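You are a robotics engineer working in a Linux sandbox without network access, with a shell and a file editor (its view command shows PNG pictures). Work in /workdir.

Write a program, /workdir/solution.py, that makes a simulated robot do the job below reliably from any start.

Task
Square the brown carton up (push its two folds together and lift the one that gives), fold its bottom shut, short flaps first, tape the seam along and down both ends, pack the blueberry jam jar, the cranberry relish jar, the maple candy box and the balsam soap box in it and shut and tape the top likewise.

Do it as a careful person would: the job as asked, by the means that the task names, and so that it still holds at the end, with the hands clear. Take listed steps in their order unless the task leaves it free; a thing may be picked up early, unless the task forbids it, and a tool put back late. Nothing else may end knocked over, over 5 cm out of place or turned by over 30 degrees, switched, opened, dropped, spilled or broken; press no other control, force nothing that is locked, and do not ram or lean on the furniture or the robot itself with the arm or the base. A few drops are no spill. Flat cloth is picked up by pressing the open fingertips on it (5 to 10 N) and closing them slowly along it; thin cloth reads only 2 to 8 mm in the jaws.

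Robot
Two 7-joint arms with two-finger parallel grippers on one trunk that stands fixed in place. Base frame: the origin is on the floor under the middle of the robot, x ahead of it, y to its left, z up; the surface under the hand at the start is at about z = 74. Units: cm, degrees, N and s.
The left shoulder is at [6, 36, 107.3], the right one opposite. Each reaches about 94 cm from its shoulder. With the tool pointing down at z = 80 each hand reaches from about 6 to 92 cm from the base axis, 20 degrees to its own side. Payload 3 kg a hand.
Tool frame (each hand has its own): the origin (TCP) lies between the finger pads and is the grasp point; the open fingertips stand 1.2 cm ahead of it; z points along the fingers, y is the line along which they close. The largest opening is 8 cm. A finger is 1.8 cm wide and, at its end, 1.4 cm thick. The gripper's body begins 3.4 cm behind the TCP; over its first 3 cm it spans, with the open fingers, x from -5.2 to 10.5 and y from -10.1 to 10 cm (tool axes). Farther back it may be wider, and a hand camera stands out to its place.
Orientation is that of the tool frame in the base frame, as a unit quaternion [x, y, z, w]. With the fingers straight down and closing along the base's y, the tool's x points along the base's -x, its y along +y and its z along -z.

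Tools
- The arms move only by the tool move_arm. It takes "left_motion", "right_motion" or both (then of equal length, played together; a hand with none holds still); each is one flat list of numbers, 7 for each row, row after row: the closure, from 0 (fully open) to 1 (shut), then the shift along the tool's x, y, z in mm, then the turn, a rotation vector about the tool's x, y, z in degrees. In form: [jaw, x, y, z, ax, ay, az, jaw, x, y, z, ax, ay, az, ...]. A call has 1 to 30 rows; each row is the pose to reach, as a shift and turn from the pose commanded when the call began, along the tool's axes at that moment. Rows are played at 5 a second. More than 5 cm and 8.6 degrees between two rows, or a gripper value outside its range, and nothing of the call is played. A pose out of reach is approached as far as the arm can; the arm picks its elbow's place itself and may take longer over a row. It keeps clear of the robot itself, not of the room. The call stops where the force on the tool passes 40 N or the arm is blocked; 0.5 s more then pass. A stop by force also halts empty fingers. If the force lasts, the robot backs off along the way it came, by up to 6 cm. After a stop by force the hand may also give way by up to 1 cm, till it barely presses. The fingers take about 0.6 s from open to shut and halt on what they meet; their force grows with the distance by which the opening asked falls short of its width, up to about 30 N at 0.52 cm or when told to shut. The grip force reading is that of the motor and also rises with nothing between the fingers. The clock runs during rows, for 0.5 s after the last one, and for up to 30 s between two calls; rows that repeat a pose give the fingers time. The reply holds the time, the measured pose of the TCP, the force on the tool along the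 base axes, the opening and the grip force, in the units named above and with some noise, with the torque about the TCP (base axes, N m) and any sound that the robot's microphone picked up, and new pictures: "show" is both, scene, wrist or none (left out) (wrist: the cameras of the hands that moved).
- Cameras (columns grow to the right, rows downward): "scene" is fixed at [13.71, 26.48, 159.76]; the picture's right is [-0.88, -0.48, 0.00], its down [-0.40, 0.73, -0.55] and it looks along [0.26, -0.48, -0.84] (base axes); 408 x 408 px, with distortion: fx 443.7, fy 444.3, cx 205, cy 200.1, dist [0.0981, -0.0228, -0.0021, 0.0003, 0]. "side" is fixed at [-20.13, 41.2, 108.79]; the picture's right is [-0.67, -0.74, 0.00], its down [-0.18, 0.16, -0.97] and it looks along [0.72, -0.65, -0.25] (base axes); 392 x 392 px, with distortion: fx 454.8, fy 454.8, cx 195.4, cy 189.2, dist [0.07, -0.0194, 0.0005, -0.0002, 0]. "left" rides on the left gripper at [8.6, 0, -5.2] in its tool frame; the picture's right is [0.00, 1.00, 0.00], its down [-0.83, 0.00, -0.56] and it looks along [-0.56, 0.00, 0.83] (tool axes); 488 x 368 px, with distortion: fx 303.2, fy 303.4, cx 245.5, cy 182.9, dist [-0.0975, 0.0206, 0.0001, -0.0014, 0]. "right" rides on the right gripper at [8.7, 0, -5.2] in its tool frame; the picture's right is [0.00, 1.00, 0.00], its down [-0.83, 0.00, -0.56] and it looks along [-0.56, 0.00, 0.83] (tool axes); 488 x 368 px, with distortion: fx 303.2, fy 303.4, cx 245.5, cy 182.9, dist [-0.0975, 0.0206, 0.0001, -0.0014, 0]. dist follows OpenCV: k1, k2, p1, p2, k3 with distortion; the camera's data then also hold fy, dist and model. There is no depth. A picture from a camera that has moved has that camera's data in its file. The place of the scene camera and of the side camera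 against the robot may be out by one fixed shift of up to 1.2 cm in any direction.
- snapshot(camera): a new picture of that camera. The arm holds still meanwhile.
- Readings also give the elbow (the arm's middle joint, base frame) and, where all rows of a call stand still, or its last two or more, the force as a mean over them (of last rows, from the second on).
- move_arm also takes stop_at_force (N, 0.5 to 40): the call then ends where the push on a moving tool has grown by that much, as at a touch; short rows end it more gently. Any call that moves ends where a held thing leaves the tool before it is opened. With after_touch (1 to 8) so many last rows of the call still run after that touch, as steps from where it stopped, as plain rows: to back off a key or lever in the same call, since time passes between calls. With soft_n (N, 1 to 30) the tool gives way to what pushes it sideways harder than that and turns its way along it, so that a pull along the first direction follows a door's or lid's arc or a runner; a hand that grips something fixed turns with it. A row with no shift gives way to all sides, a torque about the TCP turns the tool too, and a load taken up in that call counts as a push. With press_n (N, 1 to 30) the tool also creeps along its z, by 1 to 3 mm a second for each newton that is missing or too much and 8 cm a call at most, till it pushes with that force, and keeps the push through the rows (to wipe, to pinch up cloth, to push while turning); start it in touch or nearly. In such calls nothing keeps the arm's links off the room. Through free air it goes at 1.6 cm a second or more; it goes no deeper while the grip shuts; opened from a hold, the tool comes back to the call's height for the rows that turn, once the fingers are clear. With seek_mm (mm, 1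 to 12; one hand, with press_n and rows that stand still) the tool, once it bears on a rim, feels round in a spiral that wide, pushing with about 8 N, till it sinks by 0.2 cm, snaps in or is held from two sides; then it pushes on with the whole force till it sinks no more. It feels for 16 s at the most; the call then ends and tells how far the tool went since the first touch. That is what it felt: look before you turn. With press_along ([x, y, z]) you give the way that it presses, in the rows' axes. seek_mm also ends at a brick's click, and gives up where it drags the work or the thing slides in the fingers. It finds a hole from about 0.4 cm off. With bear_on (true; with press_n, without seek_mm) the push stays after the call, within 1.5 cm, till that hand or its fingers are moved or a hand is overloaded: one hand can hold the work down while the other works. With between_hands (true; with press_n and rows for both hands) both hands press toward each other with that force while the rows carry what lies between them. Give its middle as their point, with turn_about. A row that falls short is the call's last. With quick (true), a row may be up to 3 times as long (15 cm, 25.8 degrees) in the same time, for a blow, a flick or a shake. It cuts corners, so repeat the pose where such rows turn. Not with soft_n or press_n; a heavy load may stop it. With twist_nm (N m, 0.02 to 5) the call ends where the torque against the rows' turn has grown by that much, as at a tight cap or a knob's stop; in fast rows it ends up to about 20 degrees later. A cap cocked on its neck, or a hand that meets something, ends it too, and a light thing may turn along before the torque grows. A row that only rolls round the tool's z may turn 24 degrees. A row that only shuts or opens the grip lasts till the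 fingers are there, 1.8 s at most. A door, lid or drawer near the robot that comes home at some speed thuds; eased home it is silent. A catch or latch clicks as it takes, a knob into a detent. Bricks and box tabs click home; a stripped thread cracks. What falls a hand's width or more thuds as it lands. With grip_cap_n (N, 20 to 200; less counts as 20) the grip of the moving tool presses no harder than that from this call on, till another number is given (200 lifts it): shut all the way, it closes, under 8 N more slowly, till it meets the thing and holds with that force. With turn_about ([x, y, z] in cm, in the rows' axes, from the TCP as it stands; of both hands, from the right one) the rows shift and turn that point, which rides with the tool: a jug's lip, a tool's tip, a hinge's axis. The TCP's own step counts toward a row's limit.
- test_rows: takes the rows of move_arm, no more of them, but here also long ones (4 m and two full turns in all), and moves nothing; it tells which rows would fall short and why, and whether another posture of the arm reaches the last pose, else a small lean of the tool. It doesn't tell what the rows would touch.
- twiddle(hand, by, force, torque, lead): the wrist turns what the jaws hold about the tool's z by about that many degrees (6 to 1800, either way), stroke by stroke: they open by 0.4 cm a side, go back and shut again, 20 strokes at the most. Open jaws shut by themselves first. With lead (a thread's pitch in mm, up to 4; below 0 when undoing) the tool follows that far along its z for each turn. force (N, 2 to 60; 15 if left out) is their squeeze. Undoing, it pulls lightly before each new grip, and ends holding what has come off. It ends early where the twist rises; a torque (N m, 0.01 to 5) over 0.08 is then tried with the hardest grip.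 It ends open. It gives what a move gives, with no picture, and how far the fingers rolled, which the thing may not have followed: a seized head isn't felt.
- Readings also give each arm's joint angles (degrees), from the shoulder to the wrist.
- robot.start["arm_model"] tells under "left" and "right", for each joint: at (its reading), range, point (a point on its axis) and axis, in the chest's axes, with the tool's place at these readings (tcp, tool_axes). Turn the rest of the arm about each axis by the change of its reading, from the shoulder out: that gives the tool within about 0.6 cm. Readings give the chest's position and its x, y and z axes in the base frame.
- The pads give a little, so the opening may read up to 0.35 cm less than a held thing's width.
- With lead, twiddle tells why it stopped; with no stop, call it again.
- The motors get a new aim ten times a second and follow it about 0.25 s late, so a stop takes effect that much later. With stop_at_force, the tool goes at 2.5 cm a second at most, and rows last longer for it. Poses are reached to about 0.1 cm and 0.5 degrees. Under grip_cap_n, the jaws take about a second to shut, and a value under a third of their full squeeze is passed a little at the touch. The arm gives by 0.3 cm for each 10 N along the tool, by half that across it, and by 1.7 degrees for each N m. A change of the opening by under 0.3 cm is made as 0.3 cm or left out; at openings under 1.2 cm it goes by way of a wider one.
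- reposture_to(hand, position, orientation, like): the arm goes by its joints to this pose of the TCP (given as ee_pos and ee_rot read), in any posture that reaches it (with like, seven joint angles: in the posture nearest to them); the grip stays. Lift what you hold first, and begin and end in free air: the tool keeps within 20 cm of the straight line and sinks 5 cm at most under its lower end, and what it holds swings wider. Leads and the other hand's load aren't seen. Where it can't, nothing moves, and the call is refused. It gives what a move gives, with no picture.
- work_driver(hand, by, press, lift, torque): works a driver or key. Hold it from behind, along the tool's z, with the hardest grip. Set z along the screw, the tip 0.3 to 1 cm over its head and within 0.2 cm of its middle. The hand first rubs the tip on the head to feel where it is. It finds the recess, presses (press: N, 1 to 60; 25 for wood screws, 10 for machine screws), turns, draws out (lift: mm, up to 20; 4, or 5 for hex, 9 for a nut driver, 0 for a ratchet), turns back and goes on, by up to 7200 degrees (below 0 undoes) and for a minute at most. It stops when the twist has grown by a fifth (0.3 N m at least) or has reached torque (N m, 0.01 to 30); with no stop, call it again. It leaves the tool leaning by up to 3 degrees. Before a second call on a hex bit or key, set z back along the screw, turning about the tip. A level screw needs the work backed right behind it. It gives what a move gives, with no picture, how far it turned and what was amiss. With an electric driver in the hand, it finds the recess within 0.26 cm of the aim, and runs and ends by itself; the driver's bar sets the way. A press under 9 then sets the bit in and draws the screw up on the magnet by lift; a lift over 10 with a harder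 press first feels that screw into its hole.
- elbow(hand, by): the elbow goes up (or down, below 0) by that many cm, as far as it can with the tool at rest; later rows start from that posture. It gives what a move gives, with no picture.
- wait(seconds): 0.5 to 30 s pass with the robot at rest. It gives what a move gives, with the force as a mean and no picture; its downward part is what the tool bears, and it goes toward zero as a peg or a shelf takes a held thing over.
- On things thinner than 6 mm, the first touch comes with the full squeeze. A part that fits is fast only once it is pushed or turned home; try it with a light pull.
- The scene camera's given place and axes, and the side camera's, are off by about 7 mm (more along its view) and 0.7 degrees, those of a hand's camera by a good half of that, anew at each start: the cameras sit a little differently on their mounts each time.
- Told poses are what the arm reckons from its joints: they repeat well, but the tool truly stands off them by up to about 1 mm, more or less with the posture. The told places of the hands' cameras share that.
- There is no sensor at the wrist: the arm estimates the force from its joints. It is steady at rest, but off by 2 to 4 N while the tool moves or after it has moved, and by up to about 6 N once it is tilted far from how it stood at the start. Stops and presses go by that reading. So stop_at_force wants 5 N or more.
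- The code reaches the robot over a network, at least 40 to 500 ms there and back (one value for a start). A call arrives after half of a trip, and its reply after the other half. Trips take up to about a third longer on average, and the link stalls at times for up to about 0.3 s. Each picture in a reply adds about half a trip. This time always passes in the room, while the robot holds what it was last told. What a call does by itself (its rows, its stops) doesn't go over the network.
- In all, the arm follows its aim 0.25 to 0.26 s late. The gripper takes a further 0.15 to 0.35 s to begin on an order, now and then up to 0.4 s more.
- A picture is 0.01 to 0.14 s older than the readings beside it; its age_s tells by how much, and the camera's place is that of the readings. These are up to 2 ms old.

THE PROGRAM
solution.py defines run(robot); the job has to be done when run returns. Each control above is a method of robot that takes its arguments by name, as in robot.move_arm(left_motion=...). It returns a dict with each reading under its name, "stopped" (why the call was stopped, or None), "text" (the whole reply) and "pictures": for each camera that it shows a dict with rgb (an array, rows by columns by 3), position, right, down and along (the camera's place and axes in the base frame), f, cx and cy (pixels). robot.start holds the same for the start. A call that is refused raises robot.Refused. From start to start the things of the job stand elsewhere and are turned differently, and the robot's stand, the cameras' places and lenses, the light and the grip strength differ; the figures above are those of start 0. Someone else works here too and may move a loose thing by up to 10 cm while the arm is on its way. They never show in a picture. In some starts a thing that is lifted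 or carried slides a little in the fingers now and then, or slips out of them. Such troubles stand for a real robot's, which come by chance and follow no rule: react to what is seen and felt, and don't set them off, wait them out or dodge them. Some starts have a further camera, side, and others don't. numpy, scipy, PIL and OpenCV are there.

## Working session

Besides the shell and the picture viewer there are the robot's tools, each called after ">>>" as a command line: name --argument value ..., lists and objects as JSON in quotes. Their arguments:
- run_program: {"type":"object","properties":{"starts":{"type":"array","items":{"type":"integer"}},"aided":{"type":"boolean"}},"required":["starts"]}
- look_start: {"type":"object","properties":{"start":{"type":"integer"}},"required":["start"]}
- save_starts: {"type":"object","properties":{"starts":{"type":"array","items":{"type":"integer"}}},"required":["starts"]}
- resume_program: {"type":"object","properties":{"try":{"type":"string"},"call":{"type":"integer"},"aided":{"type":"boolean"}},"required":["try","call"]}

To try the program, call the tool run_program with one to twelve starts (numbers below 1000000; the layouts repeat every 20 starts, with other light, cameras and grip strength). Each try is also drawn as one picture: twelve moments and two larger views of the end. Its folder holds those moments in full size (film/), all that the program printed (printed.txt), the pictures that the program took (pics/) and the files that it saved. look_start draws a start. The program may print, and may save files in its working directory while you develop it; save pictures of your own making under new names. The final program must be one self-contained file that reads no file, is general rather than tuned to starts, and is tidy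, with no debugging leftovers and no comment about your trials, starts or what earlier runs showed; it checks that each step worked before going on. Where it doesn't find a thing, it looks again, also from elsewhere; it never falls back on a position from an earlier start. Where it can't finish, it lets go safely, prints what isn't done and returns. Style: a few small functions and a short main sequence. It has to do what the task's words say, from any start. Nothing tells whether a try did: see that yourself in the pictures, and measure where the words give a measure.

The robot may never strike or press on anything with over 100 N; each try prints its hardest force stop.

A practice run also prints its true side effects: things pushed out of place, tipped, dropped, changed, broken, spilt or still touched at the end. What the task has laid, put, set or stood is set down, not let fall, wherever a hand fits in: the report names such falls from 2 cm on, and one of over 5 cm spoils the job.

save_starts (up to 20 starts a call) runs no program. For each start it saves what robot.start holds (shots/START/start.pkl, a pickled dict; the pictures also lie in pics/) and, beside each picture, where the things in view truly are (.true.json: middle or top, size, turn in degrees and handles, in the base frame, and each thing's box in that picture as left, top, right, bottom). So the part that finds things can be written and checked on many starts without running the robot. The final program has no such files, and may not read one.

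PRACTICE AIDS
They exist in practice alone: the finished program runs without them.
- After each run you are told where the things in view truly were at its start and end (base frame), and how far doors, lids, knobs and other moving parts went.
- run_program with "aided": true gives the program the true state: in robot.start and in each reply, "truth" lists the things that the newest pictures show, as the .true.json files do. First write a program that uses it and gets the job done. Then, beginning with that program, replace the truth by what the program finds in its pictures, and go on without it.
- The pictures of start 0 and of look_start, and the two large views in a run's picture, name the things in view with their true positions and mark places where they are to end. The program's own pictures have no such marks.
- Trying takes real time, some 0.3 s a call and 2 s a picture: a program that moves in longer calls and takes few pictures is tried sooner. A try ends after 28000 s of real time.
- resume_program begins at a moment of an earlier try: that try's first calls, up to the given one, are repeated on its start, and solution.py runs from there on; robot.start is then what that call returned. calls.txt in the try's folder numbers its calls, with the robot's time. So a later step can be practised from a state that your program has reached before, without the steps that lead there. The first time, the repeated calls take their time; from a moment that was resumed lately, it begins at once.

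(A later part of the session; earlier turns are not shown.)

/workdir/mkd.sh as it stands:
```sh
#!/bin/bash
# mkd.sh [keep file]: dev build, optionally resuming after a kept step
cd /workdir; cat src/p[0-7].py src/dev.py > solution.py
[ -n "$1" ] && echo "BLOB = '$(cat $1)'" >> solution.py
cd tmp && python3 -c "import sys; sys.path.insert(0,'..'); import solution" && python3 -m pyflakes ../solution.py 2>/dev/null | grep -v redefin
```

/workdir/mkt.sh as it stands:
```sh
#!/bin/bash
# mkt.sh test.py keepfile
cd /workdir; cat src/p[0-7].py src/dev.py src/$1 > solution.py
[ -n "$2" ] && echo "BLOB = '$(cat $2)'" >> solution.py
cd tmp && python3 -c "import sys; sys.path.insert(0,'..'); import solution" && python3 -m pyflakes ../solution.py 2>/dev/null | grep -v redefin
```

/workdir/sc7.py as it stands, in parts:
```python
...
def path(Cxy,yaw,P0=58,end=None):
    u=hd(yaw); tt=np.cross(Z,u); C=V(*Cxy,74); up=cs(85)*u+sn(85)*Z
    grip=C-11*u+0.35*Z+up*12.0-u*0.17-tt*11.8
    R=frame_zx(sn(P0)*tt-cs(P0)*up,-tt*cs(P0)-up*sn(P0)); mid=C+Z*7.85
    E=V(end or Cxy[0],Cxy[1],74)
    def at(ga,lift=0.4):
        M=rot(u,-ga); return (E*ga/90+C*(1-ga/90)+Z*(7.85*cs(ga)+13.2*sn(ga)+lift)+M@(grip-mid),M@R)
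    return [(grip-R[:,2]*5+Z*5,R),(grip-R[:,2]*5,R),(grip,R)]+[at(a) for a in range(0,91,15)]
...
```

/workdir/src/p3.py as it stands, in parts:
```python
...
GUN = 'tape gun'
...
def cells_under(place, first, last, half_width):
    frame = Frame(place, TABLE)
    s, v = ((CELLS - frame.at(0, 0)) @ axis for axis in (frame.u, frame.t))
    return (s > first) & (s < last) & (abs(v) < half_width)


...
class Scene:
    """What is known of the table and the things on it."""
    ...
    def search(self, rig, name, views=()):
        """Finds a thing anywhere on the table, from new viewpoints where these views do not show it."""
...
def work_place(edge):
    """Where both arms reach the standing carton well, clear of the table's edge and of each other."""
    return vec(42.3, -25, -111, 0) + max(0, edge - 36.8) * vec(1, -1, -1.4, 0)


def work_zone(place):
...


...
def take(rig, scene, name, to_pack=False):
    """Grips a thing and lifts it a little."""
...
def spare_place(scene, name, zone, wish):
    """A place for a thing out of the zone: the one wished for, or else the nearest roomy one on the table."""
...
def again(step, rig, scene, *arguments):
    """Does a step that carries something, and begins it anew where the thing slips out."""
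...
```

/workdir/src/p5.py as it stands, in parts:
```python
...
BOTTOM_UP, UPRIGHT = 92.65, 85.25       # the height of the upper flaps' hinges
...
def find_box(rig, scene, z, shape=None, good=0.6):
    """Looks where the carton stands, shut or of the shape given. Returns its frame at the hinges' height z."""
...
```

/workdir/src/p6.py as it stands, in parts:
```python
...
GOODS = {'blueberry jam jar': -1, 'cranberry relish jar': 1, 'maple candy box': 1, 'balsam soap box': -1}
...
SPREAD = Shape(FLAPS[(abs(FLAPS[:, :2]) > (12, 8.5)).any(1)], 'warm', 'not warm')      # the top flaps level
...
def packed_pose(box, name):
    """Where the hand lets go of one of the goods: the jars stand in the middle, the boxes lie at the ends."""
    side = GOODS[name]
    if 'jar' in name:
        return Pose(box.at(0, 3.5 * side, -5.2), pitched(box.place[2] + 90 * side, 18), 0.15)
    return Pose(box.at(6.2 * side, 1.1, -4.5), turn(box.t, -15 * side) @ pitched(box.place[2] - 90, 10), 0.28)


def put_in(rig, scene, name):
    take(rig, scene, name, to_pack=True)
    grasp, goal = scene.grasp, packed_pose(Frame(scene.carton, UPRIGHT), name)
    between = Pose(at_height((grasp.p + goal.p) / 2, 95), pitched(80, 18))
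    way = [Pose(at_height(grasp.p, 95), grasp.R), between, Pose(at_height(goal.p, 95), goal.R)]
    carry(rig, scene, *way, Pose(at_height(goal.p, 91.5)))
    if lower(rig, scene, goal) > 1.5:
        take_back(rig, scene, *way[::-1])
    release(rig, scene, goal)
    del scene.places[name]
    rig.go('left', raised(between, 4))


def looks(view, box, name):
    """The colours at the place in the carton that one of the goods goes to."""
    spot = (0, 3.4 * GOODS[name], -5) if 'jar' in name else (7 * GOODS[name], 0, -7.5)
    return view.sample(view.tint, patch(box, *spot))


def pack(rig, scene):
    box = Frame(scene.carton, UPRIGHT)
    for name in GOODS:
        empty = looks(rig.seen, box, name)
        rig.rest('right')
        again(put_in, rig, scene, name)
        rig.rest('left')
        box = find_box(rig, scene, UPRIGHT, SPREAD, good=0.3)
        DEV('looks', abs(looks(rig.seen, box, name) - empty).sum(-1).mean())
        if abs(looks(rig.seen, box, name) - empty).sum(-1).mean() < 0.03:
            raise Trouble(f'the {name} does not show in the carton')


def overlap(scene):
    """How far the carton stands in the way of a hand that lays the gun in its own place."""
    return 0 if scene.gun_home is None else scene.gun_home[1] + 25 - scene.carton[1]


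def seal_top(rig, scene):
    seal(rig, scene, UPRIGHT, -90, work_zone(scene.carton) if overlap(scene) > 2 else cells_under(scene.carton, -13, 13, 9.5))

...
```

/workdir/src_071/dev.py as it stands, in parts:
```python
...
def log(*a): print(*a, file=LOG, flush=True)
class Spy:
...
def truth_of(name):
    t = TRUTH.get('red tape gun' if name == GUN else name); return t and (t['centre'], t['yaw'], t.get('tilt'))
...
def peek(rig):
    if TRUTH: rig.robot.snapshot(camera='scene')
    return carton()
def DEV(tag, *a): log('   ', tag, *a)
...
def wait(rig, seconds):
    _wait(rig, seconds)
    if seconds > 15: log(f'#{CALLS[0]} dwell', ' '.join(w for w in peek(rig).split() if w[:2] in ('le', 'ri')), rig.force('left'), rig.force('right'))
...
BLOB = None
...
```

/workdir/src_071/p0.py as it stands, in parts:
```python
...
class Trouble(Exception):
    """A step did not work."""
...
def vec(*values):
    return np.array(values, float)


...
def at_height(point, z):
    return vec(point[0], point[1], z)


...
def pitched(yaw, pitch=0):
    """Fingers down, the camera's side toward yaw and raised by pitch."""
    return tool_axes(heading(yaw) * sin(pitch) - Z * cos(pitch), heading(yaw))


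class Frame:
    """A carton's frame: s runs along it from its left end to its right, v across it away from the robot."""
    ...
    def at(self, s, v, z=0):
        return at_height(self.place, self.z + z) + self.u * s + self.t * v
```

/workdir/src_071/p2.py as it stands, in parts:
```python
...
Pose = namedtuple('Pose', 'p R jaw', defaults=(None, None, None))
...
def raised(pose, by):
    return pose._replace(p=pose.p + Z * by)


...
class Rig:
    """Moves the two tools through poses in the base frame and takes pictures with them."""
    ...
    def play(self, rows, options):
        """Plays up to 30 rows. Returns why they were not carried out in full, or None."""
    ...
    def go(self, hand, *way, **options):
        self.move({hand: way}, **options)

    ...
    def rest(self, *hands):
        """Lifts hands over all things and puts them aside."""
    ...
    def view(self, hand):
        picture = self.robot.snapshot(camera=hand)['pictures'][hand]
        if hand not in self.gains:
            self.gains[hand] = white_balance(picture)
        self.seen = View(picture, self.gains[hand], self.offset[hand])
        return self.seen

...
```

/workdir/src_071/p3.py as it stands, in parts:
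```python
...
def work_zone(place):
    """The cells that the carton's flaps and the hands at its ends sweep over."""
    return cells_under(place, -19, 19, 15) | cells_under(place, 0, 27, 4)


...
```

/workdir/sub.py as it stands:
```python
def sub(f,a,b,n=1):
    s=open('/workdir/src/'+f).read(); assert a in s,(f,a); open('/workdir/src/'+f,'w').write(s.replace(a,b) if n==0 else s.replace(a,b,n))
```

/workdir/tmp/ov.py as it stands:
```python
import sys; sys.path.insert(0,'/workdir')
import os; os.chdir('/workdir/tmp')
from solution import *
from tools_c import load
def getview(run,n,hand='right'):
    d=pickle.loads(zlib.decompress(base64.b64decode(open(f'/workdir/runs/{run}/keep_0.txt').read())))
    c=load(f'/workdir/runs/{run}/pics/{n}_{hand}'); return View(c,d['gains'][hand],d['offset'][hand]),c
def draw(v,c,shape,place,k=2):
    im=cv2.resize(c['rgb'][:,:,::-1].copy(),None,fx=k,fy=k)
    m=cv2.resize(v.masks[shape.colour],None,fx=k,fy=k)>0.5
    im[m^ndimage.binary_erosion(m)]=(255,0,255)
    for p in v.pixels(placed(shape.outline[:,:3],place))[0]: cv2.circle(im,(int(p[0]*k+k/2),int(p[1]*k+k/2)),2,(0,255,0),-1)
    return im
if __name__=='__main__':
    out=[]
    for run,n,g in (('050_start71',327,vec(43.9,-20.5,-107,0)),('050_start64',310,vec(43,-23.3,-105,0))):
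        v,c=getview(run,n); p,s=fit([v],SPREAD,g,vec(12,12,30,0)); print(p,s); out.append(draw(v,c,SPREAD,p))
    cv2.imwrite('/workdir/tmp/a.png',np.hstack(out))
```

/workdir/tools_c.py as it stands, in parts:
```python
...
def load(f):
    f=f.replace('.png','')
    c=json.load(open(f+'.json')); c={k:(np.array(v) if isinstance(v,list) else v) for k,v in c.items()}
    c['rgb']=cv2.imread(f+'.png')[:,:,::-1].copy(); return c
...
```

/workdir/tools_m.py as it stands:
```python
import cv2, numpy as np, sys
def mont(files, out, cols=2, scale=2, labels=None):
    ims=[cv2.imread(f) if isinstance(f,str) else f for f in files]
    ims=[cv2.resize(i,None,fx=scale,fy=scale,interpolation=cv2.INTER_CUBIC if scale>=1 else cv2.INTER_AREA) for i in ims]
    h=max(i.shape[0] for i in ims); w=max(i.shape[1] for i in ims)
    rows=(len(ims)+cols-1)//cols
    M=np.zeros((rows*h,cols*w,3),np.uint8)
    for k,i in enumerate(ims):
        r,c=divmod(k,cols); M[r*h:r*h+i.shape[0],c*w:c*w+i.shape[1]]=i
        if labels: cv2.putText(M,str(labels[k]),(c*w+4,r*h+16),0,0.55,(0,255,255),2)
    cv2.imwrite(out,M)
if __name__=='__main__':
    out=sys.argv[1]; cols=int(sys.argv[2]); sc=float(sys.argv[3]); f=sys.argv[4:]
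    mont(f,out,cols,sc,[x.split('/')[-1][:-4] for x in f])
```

View /workdir/tmp/a.png

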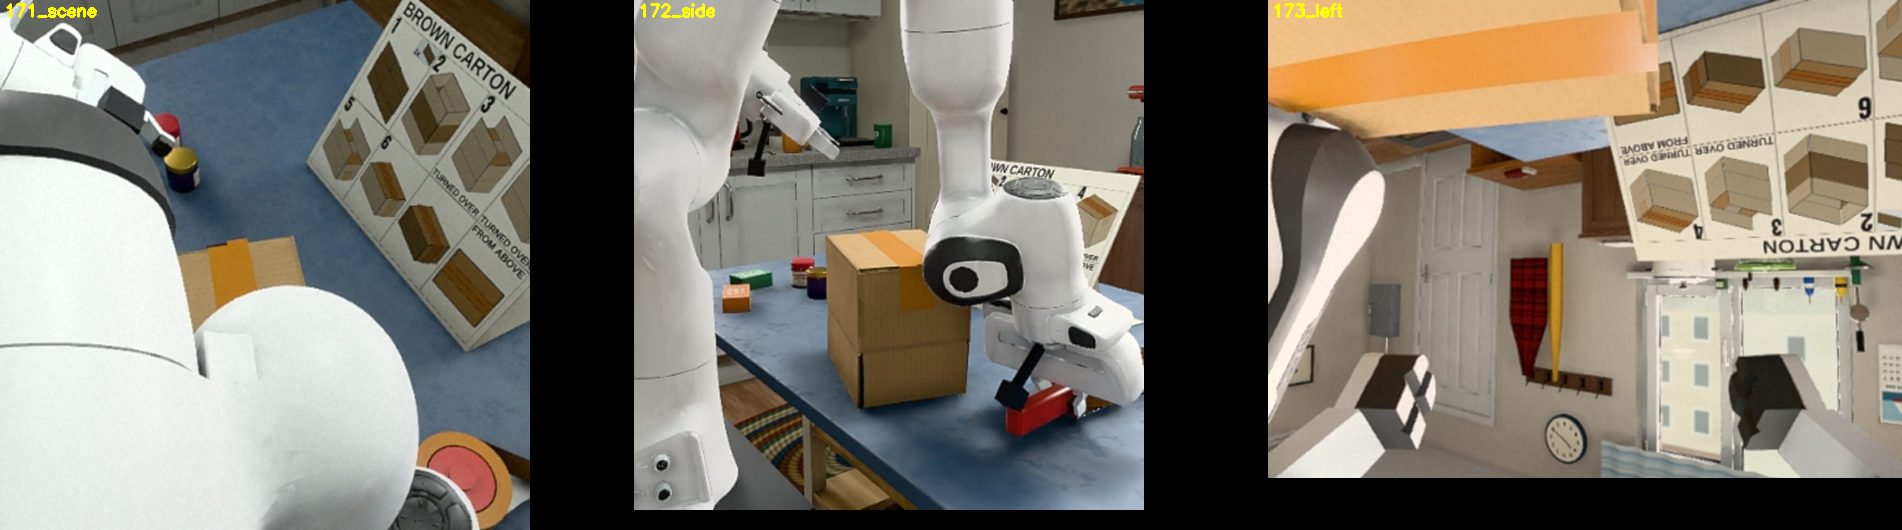

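```bash
cd /workdir; cat > tmp/ed.py <<'EOF'
import sys; sys.path.insert(0,'/workdir')
from sub import sub
sub('p3.py', '''    """The cells that the carton's flaps and the hands at its ends sweep over."""
    return cells_under(place, -19, 19, 15) | cells_under(place, 0, 27, 4)
''', '''    """The cells that the carton's flaps and the hands at its ends sweep over, and where the gun's handle is hard to get at."""
    return cells_under(place, -19, 19, 15) | cells_under(place, 0, 27, 4) | cells_under(vec(*place[:2], -90), 0, 29, 5)
''')
EOF
python3 tmp/ed.py; ./mkd.sh; cat > tmp/q.py <<'EOF'
from ov import *
import glob,re
L={}
for f in sorted(glob.glob('/workdir/runs/0[5-7]*/keep_0.txt')):
    if '/067' in f or '/068' in f: continue
    L[int(re.search(r'start(\d+)',f)[1])%20]=f
for l,f in sorted(L.items()):
    d=pickle.loads(zlib.decompress(base64.b64decode(open(f).read()))); sc=Scene(); sc.__dict__.update(d['scene']); sc.work=work_place(sc.edge)
    g=sc.places[GUN]; old=cells_under(sc.work,-19,19,15)|cells_under(sc.work,0,27,4)
    r=[]
    for z in (old,work_zone(sc.work),work_zone(sc.work+vec(0,0,3,0))):
        try: r.append(spare_place(sc,GUN,z,g)[:2].round(0))
        except Trouble: r.append(None)
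    print(l,f.split('/')[3],sc.edge,sc.work[:2],g[:3].round(0),*r)
EOF
cd tmp; python3 q.py
```

```text
0 064_start140 21.5 [ 42.3 -25. ] [ 44. -59.  11.] [ 44. -59.] [ 44. -61.] [ 44. -61.]
1 064_start121 26.5 [ 42.3 -25. ] [ 47. -52.  12.] [ 47. -55.] [ 51. -53.] [ 51. -54.]
2 071_start142 22.5 [ 42.3 -25. ] [ 44. -54.  22.] [ 44. -56.] [ 50. -58.] [ 50. -58.]
3 064_start123 21.5 [ 42.3 -25. ] [ 43. -60.  24.] [ 43. -60.] [ 43. -62.] [ 43. -62.]
4 071_start104 21.5 [ 42.3 -25. ] [ 42. -49.  12.] [ 42. -55.] [ 51. -53.] [ 50. -55.]
5 071_start125 21.5 [ 42.3 -25. ] [ 42. -50.   7.] [ 42. -55.] [ 50. -54.] [ 50. -55.]
6 064_start166 41.5 [ 47.  -29.7] [ 65. -55.   9.] [ 65. -55.] [ 65. -55.] [ 65. -55.]
7 071_start127 20.5 [ 42.3 -25. ] [ 45. -49.  12.] [ 46. -55.] [ 51. -53.] [ 50. -55.]
8 061_start108 26.5 [ 42.3 -25. ] [ 48. -51.  23.] [ 49. -55.] [ 51. -54.] [ 52. -54.]
9 071_start129 21.5 [ 42.3 -25. ] [ 45. -37.  14.] [ 54. -47.] [ 51. -53.] [ 52. -53.]
10 062_start110 21.5 [ 42.3 -25. ] [ 44. -54.  10.] [ 44. -54.] [ 50. -54.] [ 50. -55.]
11 071_start111 26.5 [ 42.3 -25. ] [ 50. -44.  10.] [ 54. -47.] [ 51. -53.] [ 52. -53.]
12 061_start112 27.5 [ 42.3 -25. ] [ 50. -62.  26.] [ 50. -62.] [ 50. -62.] [ 50. -62.]
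13 071_start113 27.5 [ 42.3 -25. ] [ 47. -64.  19.] [ 47. -64.] [ 47. -64.] [ 47. -64.]
14 064_start114 31.5 [ 42.3 -25. ] [ 53. -55.  24.] [ 53. -55.] [ 53. -55.] [ 53. -55.]
15 064_start135 27.5 [ 42.3 -25. ] [ 46. -50.  14.] [ 48. -55.] [ 51. -53.] [ 51. -54.]
16 071_start136 26.5 [ 42.3 -25. ] [ 49. -59.  10.] [ 49. -59.] [ 49. -59.] [ 49. -59.]
17 066_start137 26.5 [ 42.3 -25. ] [ 49. -50.  18.] [ 52. -52.] [ 51. -53.] [ 52. -53.]
18 063_start118 21.5 [ 42.3 -25. ] [ 45. -54.  10.] [ 45. -54.] [ 50. -54.] [ 50. -55.]
19 063_start119 31.5 [ 42.3 -25. ] [ 52. -61.   2.] [ 52. -61.] [ 52. -61.] [ 52. -61.]
```

```bash
cd /workdir; cat > tmp/ed.py <<'EOF'
import sys; sys.path.insert(0,'/workdir')
from sub import sub
sub('p3.py', '''    """The cells that the carton's flaps and the hands at its ends sweep over, and where the gun's handle is hard to get at."""
    return cells_under(place, -19, 19, 15) | cells_under(place, 0, 27, 4) | cells_under(vec(*place[:2], -90), 0, 29, 5)
''', '''    """The room that the carton's flaps need, the hands at its ends, and the wrist that takes the gun up beside it."""
    return cells_under(place, -19, 19, 15) | cells_under(place, 0, 27, 4) | cells_under(vec(*place[:2], -90), 0, 22, 22)
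''')
EOF
python3 tmp/ed.py; ./mkd.sh; cd tmp; python3 q.py | cut -d' ' -f1,7-
```

```text
0 ] [ 44. -59.  11.] [ 44. -59.] [ 44. -59.] [ 44. -59.]
1 ] [ 47. -52.  12.] [ 47. -55.] [ 47. -55.] [ 48. -55.]
2 ] [ 44. -54.  22.] [ 44. -56.] [ 44. -56.] [ 44. -54.]
3 ] [ 43. -60.  24.] [ 43. -60.] [ 43. -60.] [ 43. -60.]
4 ] [ 42. -49.  12.] [ 42. -55.] [ 42. -55.] [ 42. -55.]
5 ] [ 42. -50.   7.] [ 42. -55.] [ 42. -55.] [ 42. -54.]
6 -29.7] [ 65. -55.   9.] [ 65. -55.] [ 62. -59.] [ 62. -59.]
7 ] [ 45. -49.  12.] [ 46. -55.] [ 46. -55.] [ 45. -55.]
8 ] [ 48. -51.  23.] [ 49. -55.] [ 49. -55.] [ 50. -55.]
9 ] [ 45. -37.  14.] [ 54. -47.] [ 48. -55.] [ 44. -55.]
10 ] [ 44. -54.  10.] [ 44. -54.] [ 44. -54.] [ 44. -54.]
11 ] [ 50. -44.  10.] [ 54. -47.] [ 50. -54.] [ 51. -54.]
12 ] [ 50. -62.  26.] [ 50. -62.] [ 50. -62.] [ 50. -62.]
13 ] [ 47. -64.  19.] [ 47. -64.] [ 47. -64.] [ 47. -64.]
14 ] [ 53. -55.  24.] [ 53. -55.] [ 53. -55.] [ 53. -55.]
15 ] [ 46. -50.  14.] [ 48. -55.] [ 48. -55.] [ 49. -55.]
16 ] [ 49. -59.  10.] [ 49. -59.] [ 49. -59.] [ 49. -59.]
17 ] [ 49. -50.  18.] [ 52. -52.] [ 49. -55.] [ 49. -55.]
18 ] [ 45. -54.  10.] [ 45. -54.] [ 45. -54.] [ 45. -54.]
19 ] [ 52. -61.   2.] [ 52. -61.] [ 52. -61.] [ 52. -61.]
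```

```bash
cd /workdir; python3 - <<'EOF'
from sub import sub
sub('p3.py', "cells_under(vec(*place[:2], -90), 0, 22, 22)", "cells_under(vec(42, place[1], -90), 0, 22, 21)")
EOF
./mkd.sh; cd tmp; python3 q.py | cut -d' ' -f1,7- | grep "^\(6\|9\|11\) "; cd ..; for s in 113 129 104 125 136; do echo == $s; grep -v "locate\|contrast\|KEEP\|dwell\| hold \|looks\|~\|took\|packed\|sheet\|snap$" runs/071_start$s/log.txt | cut -c1-170; done
```

```text
6 -29.7] [ 65. -55.   9.] [ 65. -55.] [ 65. -55.] [ 65. -55.]
9 ] [ 45. -37.  14.] [ 54. -47.] [ 48. -55.] [ 44. -55.]
11 ] [ 50. -44.  10.] [ 54. -47.] [ 50. -54.] [ 51. -54.]
== 113
edge 27.5 work [  42.3  -25.  -111.     0. ] {'left': array([-0.16, -0.44,  0.  ]), 'right': array([-0.18, -0.29,  0.  ])}
  !52 move_arm in ['put_aside', 'take'] stopped in row 3 (left hand): the held thing left the tool
  !53 move_arm in ['put_aside', 'take'] stopped in row 3 (left hand): the force on the tool changed by as much as was asked
  !77 move_arm in ['lay_down', 'carry'] stopped in row 4 (left hand): the held thing left the tool
#161 short True bawa=91 lebo=94 ribo=93 tilt 90 ([42.0, -24.7, 92.1], -111.0)
#169 long True [-0.6  0.4 20.3]
    seat 0.81053835
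    seat 0.810369
      lim 190 left j7=116 hold_down
      lim 191 left j7=117 hold_down
#342 raised babo=90 bato=-86 bawa=88 frbo=90 frto=-85 lebo=90 leto=10 ribo=90 rito=10 tilt 90 ([42.5, -24.2, 74.8], -111.0)
#355 short True babo=90 bato=-86 bawa=88 frbo=90 frto=-85 lebo=90 leto=96 ribo=90 rito=91 tilt 90 ([42.5, -24.2, 74.8], -111.0)
      lim 361 left j7=116 fold_long
      lim 363 left j7=116 hold_down
      lim 364 left j7=116 hold_down
#364 long True [-0.9 -1.4 19.5]
    seat 0.8124906
    seat 0.81294
      lim 384 left j7=119 lay_tape
      lim 385 left j7=119 hold_down
      lim 386 left j7=119 hold_down
  !393 move_arm in ['lay_down', 'carry'] stopped in row 13 (right hand): the held thing left the tool
== 129
edge 21.5 work [  42.3  -25.  -111.     0. ] {'left': array([-0.42, -0.37,  0.  ]), 'right': array([-0.44,  0.37,  0.  ])}
      lim 22 right j4=170 take
      lim 27 right j4=171 put_aside
#115 short True bawa=91 lebo=92 ribo=95 tilt 90 ([42.5, -24.7, 92.1], -111.0)
#123 long True [-0.7  2.2 17.7]
    seat 0.7190746
    seat 0.7227068
      lim 144 left j7=117 hold_down
      lim 145 left j7=117 hold_down
#289 raised babo=90 bato=-87 bawa=88 frbo=90 frto=-86 lebo=90 leto=9 ribo=90 rito=10 tilt 90 ([42.2, -24.3, 74.8], -111.0)
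#302 short True babo=90 bato=-87 bawa=88 frbo=90 frto=-86 lebo=90 leto=96 ribo=90 rito=88 tilt 90 ([42.1, -24.2, 74.8], -111.0)
      lim 304 left j7=116 fold_long
      lim 308 left j7=119 fold_long
      lim 310 left j7=119 hold_down
      lim 311 left j7=119 hold_down
#311 long True [-0.6  2.5 18.7]
    seat 0.71791726
    seat 0.7250323
      lim 331 left j7=119 lay_tape
      lim 332 left j7=119 hold_down
      lim 333 left j7=119 hold_down
      lim 373 right j4=170 set_down
== 104
edge 21.5 work [  42.3  -25.  -111.     0. ] {'left': array([-0.15, -0.04,  0.  ]), 'right': array([-0.07,  0.42,  0.  ])}
#112 short True bawa=91 lebo=93 ribo=96 tilt 90 ([42.4, -24.8, 92.1], -111.0)
#120 long True [-1.5  0.7 19.3]
    seat 0.7710539
    seat 0.783021
      lim 141 left j7=117 hold_down
      lim 142 left j7=117 hold_down
#287 raised babo=90 bato=-85 bawa=88 frbo=90 frto=-86 lebo=90 leto=9 ribo=90 rito=10 tilt 90 ([42.3, -24.2, 74.8], -111.0)
#300 short True babo=90 bato=-85 bawa=88 frbo=90 frto=-86 lebo=90 leto=96 ribo=90 rito=91 tilt 90 ([42.3, -24.2, 74.8], -111.0)
      lim 302 left j7=116 fold_long
      lim 306 left j7=119 fold_long
      lim 308 left j7=119 hold_down
      lim 309 left j7=118 hold_down
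#309 long True [-1.9 -0.8 15.9]
    seat 0.7519297
    seat 0.7607218
      lim 329 left j7=119 lay_tape
      lim 330 left j7=119 hold_down
      lim 331 left j7=119 hold_down
== 125
edge 21.5 work [  42.3  -25.  -111.     0. ] {'left': array([-0.09,  0.15,  0.  ]), 'right': array([0.16, 0.16, 0.  ])}
#95 short True bawa=91 lebo=94 ribo=94 tilt 90 ([42.2, -24.9, 92.1], -111.0)
#103 long True [-0.4  3.1 17.8]
    seat 0.77249646
    seat 0.8053716
      lim 124 left j7=116 hold_down
      lim 125 left j7=116 hold_down
#268 raised babo=90 bato=-85 bawa=88 frbo=90 frto=-84 lebo=90 leto=10 ribo=90 rito=10 tilt 90 ([42.1, -24.1, 74.8], -112.0)
#281 short True babo=90 bato=-85 bawa=88 frbo=90 frto=-84 lebo=90 leto=90 ribo=90 rito=93 tilt 90 ([42.1, -24.1, 74.8], -112.0)
      lim 283 left j7=116 fold_long
#290 long True [-0.3  2.3 18.1]
    seat 0.7721254
    seat 0.8020673
      lim 310 left j7=119 lay_tape
      lim 311 left j7=119 hold_down
      lim 312 left j7=119 hold_down
== 136
edge 26.5 work [  42.3  -25.  -111.     0. ] {'left': array([ 0.42, -0.25,  0.  ]), 'right': array([ 0.05, -0.14,  0.  ])}
#123 short True bawa=90 lebo=95 ribo=94 tilt 90 ([42.4, -24.9, 92.1], -111.0)
#131 long True [ 0.3  2.1 19.6]
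    seat 0.79323405
    seat 0.7999617
      lim 152 left j7=116 hold_down
      lim 153 left j7=117 hold_down
  !257 move_arm in ['put_in', 'take'] left hand out of reach, : row 8 (row 8: the arm is stretched; short by 0.6 cm and 7.0 degrees)
  !258 move_arm in ['put_in', 'take'] left hand out of reach, : row 2 (row 2: the arm is stretched; short by 3.0 cm and 0.0 degrees)
#303 raised babo=90 bato=-85 bawa=88 frbo=90 frto=-85 lebo=90 leto=9 ribo=90 rito=10 tilt 90 ([42.0, -24.0, 74.8], -111.0)
#316 short True babo=90 bato=-85 bawa=88 frbo=90 frto=-85 lebo=90 leto=95 ribo=90 rito=91 tilt 90 ([42.0, -23.9, 74.8], -111.0)
      lim 318 left j7=116 fold_long
      lim 322 left j7=118 fold_long
      lim 324 left j7=119 hold_down
      lim 325 left j7=119 hold_down
#325 long True [ 1.2  2.5 21.5]
    seat 0.8071712
    seat 0.79060745
      lim 345 left j7=118 lay_tape
      lim 346 left j7=119 hold_down
      lim 347 left j7=119 hold_down
```

```bash
cd /workdir; for d in runs/0{48,49,50,51,52,53,54,61,63,64,71}_*; do [ -f $d/log.txt ] || continue; k=$(grep -c "KEEP 7" $d/log.txt); e=$(grep "left the tool\|thud" $d/log.txt | sed -e "s/.*in \[//; s/\].*row \([0-9]*\).*/ r\1/; s/'//g" | cut -c1-36 | tr '\n' ';'); echo -n "${d#runs/} p$k $e | "; done | sed 's/start//g' | fold -w 220
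```

```text
048_44 p0  | 048_46 p0  | 048_49 p0  | 048_51 p0 lay_tape, carry r5; | 049_51 p0 lay_tape, carry r6; | 050_64 p1  | 050_66 p0  | 050_69 p0  | 050_71 p1 put_in, carry r4; | 051_73 p1  | 051_84 p1  | 051_86 p0  | 051_89 p1
  | 052_86 p0  | 053_86 p0  | 054_100 p1  | 054_101 p1  | 054_102 p0  | 054_103 p1  | 054_105 p1 roll, carry r7; | 054_106 p0  | 054_107 p0 lay_down, carry r15; | 054_109 p1  | 061_108 p1  | 061_110 p1 set_down, carry r4
; | 061_112 p1  | 061_126 p0  | 063_114 p0  | 063_115 p0  | 063_116 p1 put_in, carry r16; | 063_117 p0 roll, carry r15;wait, wait] heard: thud, thud; | 063_118 p1  | 063_119 p1 put_aside, carry r3; | 063_120 p0  | 063_14
6 p0  | 064_114 p1  | 064_121 p1  | 064_122 p0  | 064_123 p1  | 064_135 p1  | 064_137 p1  | 064_140 p1  | 064_166 p1 lay_tape, carry r4;set_down, carry r3; | 071_104 p1  | 071_111 p1  | 071_113 p1 put_aside, take r3;lay_
down, carry r4;lay_down, carry r13; | 071_125 p1  | 071_127 p1  | 071_129 p1  | 071_136 p1  | 071_142 p1 roll, carry r20;roll, carry r6; | 
```

```bash
cd /workdir; grep -A8 -B2 "put_in', 'carry'.*left the tool" runs/063_start116/log.txt | cut -c1-190; python3 - <<'EOF'
import json,glob
d=json.load(open(sorted(glob.glob('/workdir/shots/14/pics/*scene.true.json'))[0]))
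for t in (d if isinstance(d,list) else d.get('things',d)):
    if any(k in t['name'] for k in ('jar','box','gun','leaflet')): print(t)
EOF
```

```text
  !257 move_arm in ['put_in', 'take'] left hand out of reach, : row 2 (row 2: the arm is stretched; short by 3.0 cm and 0.0 degrees)
#264 took maple candy box [ 66.07   7.08 -14.74] ([66.1, 7.0, 77.5], -15.0, 0) o 4.87
  !265 move_arm in ['put_in', 'carry'] heard: thud / stopped in row 16 (left hand): the held thing left the tool
    ~265 t=658.1 maple can rel [-4.07 -1.64 19.59] z 95 tilt 0 o 0.0 g 17.1 F [-0.8 -1.7 -0.4] T [ 0.22  0.21 -0.01]
#278 took maple candy box [60.07  0.83 30.42] ([60.2, 0.9, 77.5], 30.0, 0) o 4.87
    ~279 t=691.8 maple can rel [ 2.65 -0.01  3.44] z 95 tilt 29 o 4.87 g 22.2 F [-0.5  0.6 -0.1] T [ 0.06 -0.11 -0.06]
  !281 move_arm in ['put_in', 'set_down'] stopped in row 8 (left hand): the force on the tool changed by as much as was asked
    ~282 t=699.0 maple can rel [1.93 0.47 5.5 ] z 81 tilt 0 o 5.76 g 0.1 F [-2.   0.5  0.6] T [ 0.19 -0.14 -0.04]
#285 packed maple candy box ([37.7, -29.9, 76.2], 163.0, 0)
#289 locate [  41.71  -23.9  -112.56    0.  ] 0.77 babo=90 bato=-85 bawa=88 frbo=90 frto=-85 lebo=91 leto=-84 ribo=90 rito=-88 tilt 90 ([41.7, -24.4, 74.8], -112.0)
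    looks [0.2 0. ]
{'name': 'blueberry jam jar', 'centre': [63.4, 6.1, 76.8], 'size': [5.2, 5.2, 5.6], 'yaw': 159.0, 'tilt': 0, 'foot_top_z': [74.0, 79.6], 'box': [89, 230, 117, 265]}
{'name': 'cranberry relish jar', 'centre': [64.2, 14.7, 76.8], 'size': [5.2, 5.2, 5.6], 'yaw': -90.0, 'tilt': 0, 'foot_top_z': [74.0, 79.6], 'box': [57, 253, 90, 292]}
{'name': 'maple candy box', 'centre': [42.0, 3.3, 75.5], 'size': [9.0, 5.0, 3.0], 'yaw': -137.0, 'tilt': 0, 'foot_top_z': [74.0, 77.0], 'box': [175, 253, 224, 289]}
{'name': 'balsam soap box', 'centre': [44.9, 17.2, 75.5], 'size': [7.5, 4.8, 3.0], 'yaw': -153.0, 'tilt': 0, 'foot_top_z': [74.0, 77.0], 'box': [132, 299, 175, 333]}
```

```bash
cd /workdir; cat > tmp/ed.py <<'EOF'
import sys; sys.path.insert(0,'/workdir')
from sub import sub
sub('p6.py', '''def pack(rig, scene):
    box = Frame(scene.carton, UPRIGHT)
    for name in GOODS:
        empty = looks(rig.seen, box, name)
        rig.rest('right')
        again(put_in, rig, scene, name)
        rig.rest('left')
        box = find_box(rig, scene, UPRIGHT, SPREAD, good=0.3)
        DEV('looks', abs(looks(rig.seen, box, name) - empty).sum(-1).mean())
        if abs(looks(rig.seen, box, name) - empty).sum(-1).mean() < 0.03:
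            raise Trouble(f'the {name} does not show in the carton')
''', '''def pack(rig, scene):
    """Puts the goods in, each till it shows at its place."""
    box = Frame(scene.carton, UPRIGHT)
    for name in GOODS:
        empty = looks(rig.seen, box, name)
        for _ in range(5):
            rig.rest('right')
            try:
                put_in(rig, scene, name)
            except Slip as slip:
                print(slip)
            rig.rest('left')
            box = find_box(rig, scene, UPRIGHT, SPREAD, good=0.3)
            DEV('looks', abs(looks(rig.seen, box, name) - empty).sum(-1).mean())
            if abs(looks(rig.seen, box, name) - empty).sum(-1).mean() > 0.035:
                break
        else:
            raise Trouble(f'the {name} does not show in the carton')
        del scene.places[name]
''')
sub('p6.py', '''    del scene.places[name]
    rig.go('left', raised(between, 4))''', '''    rig.go('left', raised(between, 4))''')
EOF
python3 tmp/ed.py; grep -h "looks 0" runs/0*/log.txt | awk '{print $2}' | sort -n | head -5 | tr '\n' ' '; cat > src/t10.py <<'EOF'

def restore(robot):
    rig, scene = Rig(Spy(robot)), Scene(); RIG.append(rig); SC.append(scene)
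    d = pickle.loads(zlib.decompress(base64.b64decode(BLOB))); CALLS[0] = d['calls']
    rig.aim = {h: Pose(*a) for h, a in d['aim'].items()}; rig.gains = d['gains']; rig.offset = d['offset']; scene.__dict__.update(d['scene'])
    return rig, scene
def run(robot):
    rig, scene = restore(robot)
    box = find_box(rig, scene, UPRIGHT, SPREAD, good=0.3); first = {n: looks(rig.seen, box, n) for n in GOODS}
    for name in GOODS:
        for n in (5, 9, 13, 16, 19):
            try:
                rig.rest('right')
                take(rig, scene, name, to_pack=True)
                grasp, goal = scene.grasp, packed_pose(Frame(scene.carton, UPRIGHT), name)
                between = Pose(at_height((grasp.p + goal.p) / 2, 95), pitched(80, 18))
                way = [Pose(at_height(grasp.p, 95), grasp.R), between, Pose(at_height(goal.p, 95), goal.R)]
                rows = rig.rows({'left': way}, 2.5, 6)['left']
                rig.play({'left': rows[:n - 2] + [r._replace(jaw=0.1) for r in rows[n - 2:n + 1]]}, {})
                scene.held = None; rig.wait(3); rig.rest('left'); peek(rig); rig.view('left')
                log('DROP', name, n, len(rows), rows[n].p, truth_of(name))
            except Trouble as why:
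                log('FAIL', name, why); break
        rig.rest('left'); box = find_box(rig, scene, UPRIGHT, SPREAD, good=0.3)
        log([round(float(abs(looks(rig.seen, box, n) - first[n]).sum(-1).mean()), 3) for n in GOODS])
EOF
./mkt.sh t10.py runs/071_start104/keep_6.txt; grep "KEEP 6" runs/071_start104/log.txt
```

```text
0.06678305 0.08238542 0.0875521 0.0905532 0.10273371 #199 KEEP 6 t=454
```

>>> resume_program --try "071_start104" --call 199 --aided true

```text
start 104: the program crashed; ended at 930 s after 270 calls; force stops 1, the hardest at 40 N; side effects: gift jam was dropped, not set down; gift soap was dropped, not set down; gift candy was dropped, not set down; gift relish was dropped, not set down; blueberry jam jar was let fall 15 cm into its place; cranberry relish jar was let fall 14 cm into its place; picture: runs/074_start104/film.png
truly, at the start (base frame, cm): brown carton middle [40.5, -11.3, 74.2], turned -101.0 degrees; blueberry jam jar middle [51.6, 14.1, 76.8], turned 64.0 degrees; brown carton inside top [35.6, -10.3, 81.8], turned -101.0 degrees; cranberry relish jar middle [51.6, 25.6, 76.8], turned -179.0 degrees; maple candy box middle [40.8, 9.9, 75.5], turned 135.0 degrees; balsam soap box middle [36.6, 19.6, 75.5], turned -4.0 degrees; carton leaflet middle [72.4, -17.2, 87.3], turned -97.0 degrees; brown carton left top flap middle [50.0, -9.5, 74.8], turned to 0.0 degrees (shut 90.0, open 0.0); brown carton front top flap middle [49.7, -13.0, 74.2], turned to 0.0 degrees (shut 90.0, open 0.0); brown carton back top flap middle [46.9, -27.7, 75.1], turned to 0.0 degrees (shut 90.0, open 0.0); brown carton left wall middle [41.1, -7.8, 74.8], turned to 2.0 degrees (shut 90.0, open 0.0); brown carton right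 top flap middle [45.9, -31.1, 74.4], turned to -0.0 degrees (shut 90.0, open 0.0); brown carton back wall middle [37.7, -26.0, 75.1], turned to 178.0 degrees (shut 90.0, open 0.0); brown carton right wall middle [37.0, -29.5, 74.4], turned to 2.0 degrees (shut 90.0, open 0.0); brown carton left bottom flap middle [32.3, -6.1, 74.8], turned to 0.0 degrees (shut 90.0, open 0.0); brown carton front bottom flap middle [31.3, -9.5, 74.2], turned to 0.0 degrees (shut 90.0, open 0.0)
truly, at the end (base frame, cm): brown carton middle [49.5, -26.6, 79.7], turned -111.0 degrees; blueberry jam jar middle [54.8, 3.1, 76.6], turned 73.0 degrees; brown carton inside top [42.3, -23.9, 74.8], turned -111.0 degrees; cranberry relish jar middle [41.5, -28.3, 77.5], turned 143.0 degrees; maple candy box middle [62.5, 9.9, 75.5], turned 165.0 degrees; balsam soap box middle [43.1, 1.3, 75.5], turned 15.0 degrees; brown carton left top flap middle [47.9, -9.6, 85.5], turned to -82.0 degrees (shut 90.0, open 0.0); brown carton left wall middle [46.4, -13.1, 79.7], turned to 92.3 degrees (shut 90.0, open 0.0); brown carton back top flap middle [31.8, -19.3, 85.7], turned to -84.7 degrees (shut 90.0, open 0.0); brown carton back wall middle [35.4, -20.6, 79.8], turned to 87.7 degrees (shut 90.0, open 0.0); brown carton left bottom flap middle [44.9, -16.6, 74.6], turned to 89.9 degrees (shut 90.0, open 0.0); brown carton back bottom flap middle [38.9, -21.9, 74.2], turned to 90.1 degrees (shut 90.0, open 0.0); brown carton right top flap middle [37.0, -37.6, 85.2], turned to -85.6 degrees (shut 90.0, open 0.0); brown carton front top flap middle [53.1, -27.9, 85.7], turned to -84.7 degrees (shut 90.0, open 0.0); red tape gun middle [42.0, -55.3, 76.9], turned 12.0 degrees; brown carton front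 bottom flap middle [45.9, -25.2, 74.2], turned to 89.9 degrees (shut 90.0, open 0.0)
truly, parts that move: brown carton left top flap turns from 90 (shut) to 0 (open) degrees: 0 at the start, -155.4 to 0 on the way, -82 at the end; brown carton front top flap turns from 90 (shut) to 0 (open) degrees: 0 at the start, -163.1 to 1.5 on the way, -84.7 at the end; brown carton back top flap turns from 90 (shut) to 0 (open) degrees: 0 at the start, -162 to 1.2 on the way, -84.7 at the end; brown carton left wall turns from 90 (shut) to 0 (open) degrees: 2 at the start, 2 to 135 on the way, 92.3 at the end; brown carton right top flap turns from 90 (shut) to 0 (open) degrees: -0 at the start, -164.4 to -0 on the way, -85.6 at the end; brown carton back wall turns from 90 (shut) to 0 (open) degrees: 178 at the start, 45 to 178 on the way, 87.7 at the end; brown carton right wall turns from 90 (shut) to 0 (open) degrees: 2 at the start, 2 to 135 on the way, 92.3 at the end; brown carton left bottom flap turns from 90 (shut) to 0 (open) degrees: 0 at the start, -0.2 to 152.5 on the way, 89.9 at the end
Traceback (most recent call last):
  File "solution.py", line 1462, in run
    rig.rest('left'); box = find_box(rig, scene, UPRIGHT, SPREAD, good=0.3)
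    ~~~~~~~~^^^^^^^^
  File "solution.py", line 323, in rest
    raise Trouble(problem)
<run_path>.Trouble: left hand out of reach, approached as far as the arm can: row 1 (row 1: joint 5, 6 at its end (1 is at the shoulder); short by 3.7 cm and 0.0 degrees)
```

```bash
cd /workdir; grep "DROP\|FAIL\|^\[\|crack\|limit" runs/074_start104/log.txt | cut -c1-170
```

```text
DROP blueberry jam jar 5 28 [51.53 14.19 95.  ] ([51.6, 14.2, 76.8], 64.0, 0)
DROP blueberry jam jar 9 28 [48.45  5.06 95.  ] ([55.6, 5.5, 76.6], 74.0, 90)
FAIL blueberry jam jar the blueberry jam jar is not to be made out
[0.007, 0.007, 0.003, 0.004]
DROP cranberry relish jar 5 34 [51.55 25.62 95.  ] ([51.4, 25.5, 76.8], -179.0, 0)
DROP cranberry relish jar 9 34 [50.31 16.38 95.  ] ([50.3, 19.0, 76.8], -175.0, 0)
DROP cranberry relish jar 13 32 [48.18 -0.5  95.  ] ([48.7, 3.0, 76.8], -161.0, 0)
DROP cranberry relish jar 16 30 [ 46.77 -14.21  95.  ] ([41.5, -28.3, 77.5], 143.0, 180)
FAIL cranberry relish jar the cranberry relish jar is not in sight
[0.005, 0.008, 0.252, 0.004]
DROP maple candy box 5 43 [61.35 16.61 92.7 ] ([64.2, 13.9, 75.5], 134.0, 0)
DROP maple candy box 9 43 [60.14 13.49 95.  ] ([64.4, 12.7, 75.5], 134.0, 0)
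DROP maple candy box 13 43 [58.46  8.29 95.  ] ([62.5, 9.9, 75.5], 165.0, 0)
  !396 move_arm in ['take', 'jaws'] stopped in row 1 (left hand): the force on the tool passed its limit at 40 N (the readings are from after the stop)
FAIL maple candy box stopped in row 1 (left hand): the force on the tool passed its limit at 40 N (the readings are from after the stop); the commanded pose is now the me
[0.006, 0.009, 0.262, 0.004]
DROP balsam soap box 5 38 [39.58 19.51 92.7 ] ([36.4, 19.7, 75.5], -5.0, 0)
DROP balsam soap box 9 37 [39.95 15.97 95.  ] ([36.2, 19.6, 75.5], -9.0, 0)
DROP balsam soap box 13 37 [40.61 11.05 95.  ] ([38.5, 14.9, 75.5], -32.0, 0)
DROP balsam soap box 16 33 [42.96  0.3  95.  ] ([42.7, 3.5, 75.5], -49.0, 0)
FAIL balsam soap box left hand out of reach, approached as far as the arm can: row 1 (row 1: joint 5, 6 at its end (1 is at the shoulder); short by 3.7 cm and 0.0 degrees
```

```bash
cd /workdir; grep -v "~\|locate" runs/074_start104/log.txt | awk '/DROP maple candy box 13/,/DROP balsam soap box 5/' | cut -c1-200;  grep -v "~\|locate" runs/074_start104/log.txt | awk '/DROP balsam soap box 16/,0' | cut -c1-200; python3 -c "
from kin import *
print(AR['left'].rng.T)"; cat bk.py | head -50
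```

```text
DROP maple candy box 13 43 [58.46  8.29 95.  ] ([62.5, 9.9, 75.5], 165.0, 0)
  !389 move_arm in ['run', 'take'] the left wrist leant on something, up to 18 N / stopped in row 15 (left hand): the arm was blocked
  !396 move_arm in ['take', 'jaws'] stopped in row 1 (left hand): the force on the tool passed its limit at 40 N (the readings are from after the stop)
FAIL maple candy box stopped in row 1 (left hand): the force on the tool passed its limit at 40 N (the readings are from after the stop); the commanded pose is now the measured one
[0.006, 0.009, 0.262, 0.004]
#409 took balsam soap box [36.53 19.72 -4.08] ([36.6, 19.6, 77.5], -4.0, 0) o 4.77
  !410 move_arm in ['<module>', 'run'] heard: thud
DROP balsam soap box 5 38 [39.58 19.51 92.7 ] ([36.4, 19.7, 75.5], -5.0, 0)
DROP balsam soap box 16 33 [42.96  0.3  95.  ] ([42.7, 3.5, 75.5], -49.0, 0)
#465 took balsam soap box [ 42.58   3.57 670.94] ([42.6, 3.4, 77.5], -48.0, 0) o 4.79
  !466 move_arm in ['<module>', 'run'] left hand out of reach, : row 18 (row 18: joint 5, 6 at its end (1 is at the shoulder); short by 0.6 cm and 6.0 degrees) / heard: thud
      lim 466 left j6=-33 run
  !468 move_arm in ['run', 'rest'] left hand out of reach, : row 1 (row 1: joint 5, 6 at its end (1 is at the shoulder); short by 3.7 cm and 0.0 degrees)
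      lim 468 left j6=-33 rest
FAIL balsam soap box left hand out of reach, approached as far as the arm can: row 1 (row 1: joint 5, 6 at its end (1 is at the shoulder); short by 3.7 cm and 0.0 degrees)
  !469 move_arm in ['run', 'rest'] left hand out of reach, : row 1 (row 1: joint 5, 6 at its end (1 is at the shoulder); short by 3.7 cm and 0.0 degrees)
      lim 469 left j6=-33 rest
[[-164.  -99. -164.    6. -164.  -33. -209.]
 [ 164.   99.  164.  174.  164.  179.  119.]]
import numpy as np,pickle
from scipy.spatial.transform import Rotation as Rot
exec(open('/workdir/lib0.py').read().split('class Rig')[0])
sn=lambda d:np.sin(np.radians(d)); cs=lambda d:np.cos(np.radians(d))
def hd(yaw): return V(cs(yaw),sn(yaw),0)
class BArm:
    def __init__(s,start,h):
        m=start['arm_model'][h]; c=np.array(start['chest position']); s.h=h
        s.at=np.array(m['at']); s.ax=np.array([unit(a) for a in m['axis']]); s.pt=np.array(m['point'])+c
        s.lo,s.hi=np.array(m['range']).T; s.tcp=np.array(m['tcp'])+c; s.T=np.array(m['tool_axes']).T
        s.K=[np.cross(np.eye(3),a) for a in s.ax]
    def fk(s,q):
        n=len(q); R=np.tile(np.eye(3),(n,1,1)); p=np.zeros((n,3)); A=np.zeros((n,7,3)); P=A.copy(); d=np.radians(q-s.at)[:,:,None,None]
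        for i,K in enumerate(s.K):
            A[:,i]=R@s.ax[i]; P[:,i]=R@s.pt[i]+p
            R=R@(np.eye(3)+np.sin(d[:,i])*K+(1-np.cos(d[:,i]))*(K@K)); p=P[:,i]-R@s.pt[i]
        return R@s.tcp+p,R@s.T,A,P
    def ik(s,p,R,q,n=40,mid=0.3):
        for it in range(n+1):
            p0,R0,A,P=s.fk(q)
            e=np.c_[p-p0,20*Rot.from_matrix(R@R0.transpose(0,2,1)).as_rotvec()]
            if it==n: break
            Jt=np.concatenate([np.cross(A,p0[:,None]-P),20*A],2); J=Jt.transpose(0,2,1); Ji=Jt@np.linalg.inv(J@Jt+0.3*np.eye(6))
            dq=(Ji@e[:,:,None])[:,:,0]
            if it<n-3:
                g=-mid*3*((2*q-s.lo-s.hi)/(s.hi-s.lo))**7; dq+=g-(Ji@(J@g[:,:,None]))[:,:,0]
            dq*=np.minimum(1,0.4/np.maximum(np.abs(dq).max(1,keepdims=True),1e-9))
            q=np.clip(q+np.degrees(dq),s.lo,s.hi)
        return q,np.linalg.norm(e,axis=1),P
    def paths(s,path,n=60,k0=0,q0=None):
        """returns Q (m,len,7), P (m,len,7,3), margin for postures that follow the path"""
        q=s.lo+(0.1+0.8*np.random.default_rng(0).random((n,7)))*(s.hi-s.lo); q[:,0]*=0.6
        if q0 is not None: q=np.array([q0],float)
        q,e,P=s.ik(*path[k0][:2],q,30); q=q[e<0.2]
        if not len(q): return None
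        Q=np.zeros((len(q),len(path),7)); PP=np.zeros((len(q),len(path),7,3)); ok=np.ones(len(q),bool)
        for idx in(range(k0,len(path)),range(k0,-1,-1)):
            x=q
            for i in idx:
                x0=x; x,e,P=s.ik(*path[i][:2],x,6,0.1); ok&=(e<0.3)&(np.abs(x-x0).max(1)<45); Q[:,i]=x; PP[:,i]=P
        if not ok.any(): return None
        Q=Q[ok]; return Q,PP[ok],np.minimum(Q-s.lo,s.hi-Q).min((1,2))
S=pickle.load(open('/workdir/shots/14/start.pkl','rb')); BA={h:BArm(S,h) for h in('left','right')}
def best(h,path,k0=0,zel=98,n=60):
    r=BA[h].paths(path,n,k0)
    if r is None: return -1,None,None
    Q,P,m=r; sg=1 if h=='left' else -1
    ok=(P[:,:,3,2].min(1)>zel)&((sg*P[:,:,3,1]).min(1)>14)&(P[:,:,4,2].min(1)>84)
    if not ok.any(): return -2,None,None
    i=np.argmax(np.where(ok,m,-9)); return m[i],Q[i],P[i]
```

```bash
cd /workdir; python3 - <<'EOF'
import json,glob
fs=sorted(glob.glob('/workdir/runs/074_start104/pics/*_left.json'))
print([(f[-13:-10], [round(x) for x in json.load(open(f))['position']]) for f in fs[:24]])
from tools_m import mont
g=[f[:-4]+'png' for f in fs]; k=[0,6,7,8,9,10]
mont([g[i] for i in k],'tmp/a.png',3,1.1,[g[i][-12:] for i in k])
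EOF
```

```text
[('246', [52, 14, 105]), ('248', [55, 19, 94]), ('258', [37, 22, 115]), ('260', [52, 14, 105]), ('262', [55, 20, 94]), ('271', [37, 22, 115]), ('273', [52, 14, 105]), ('275', [46, 20, 118]), ('277', [62, 4, 118]), ('279', [40, -8, 105]), ('281', [46, 20, 118]), ('283', [62, 4, 118]), ('285', [40, -8, 105]), ('287', [46, 20, 118]), ('289', [62, 4, 118]), ('291', [40, -8, 105]), ('293', [46, 20, 118]), ('295', [62, 4, 118]), ('298', [40, -8, 105]), ('300', [46, 20, 118]), ('302', [62, 4, 118]), ('304', [40, -8, 105]), ('306', [46, 20, 118]), ('308', [62, 4, 118])]
```

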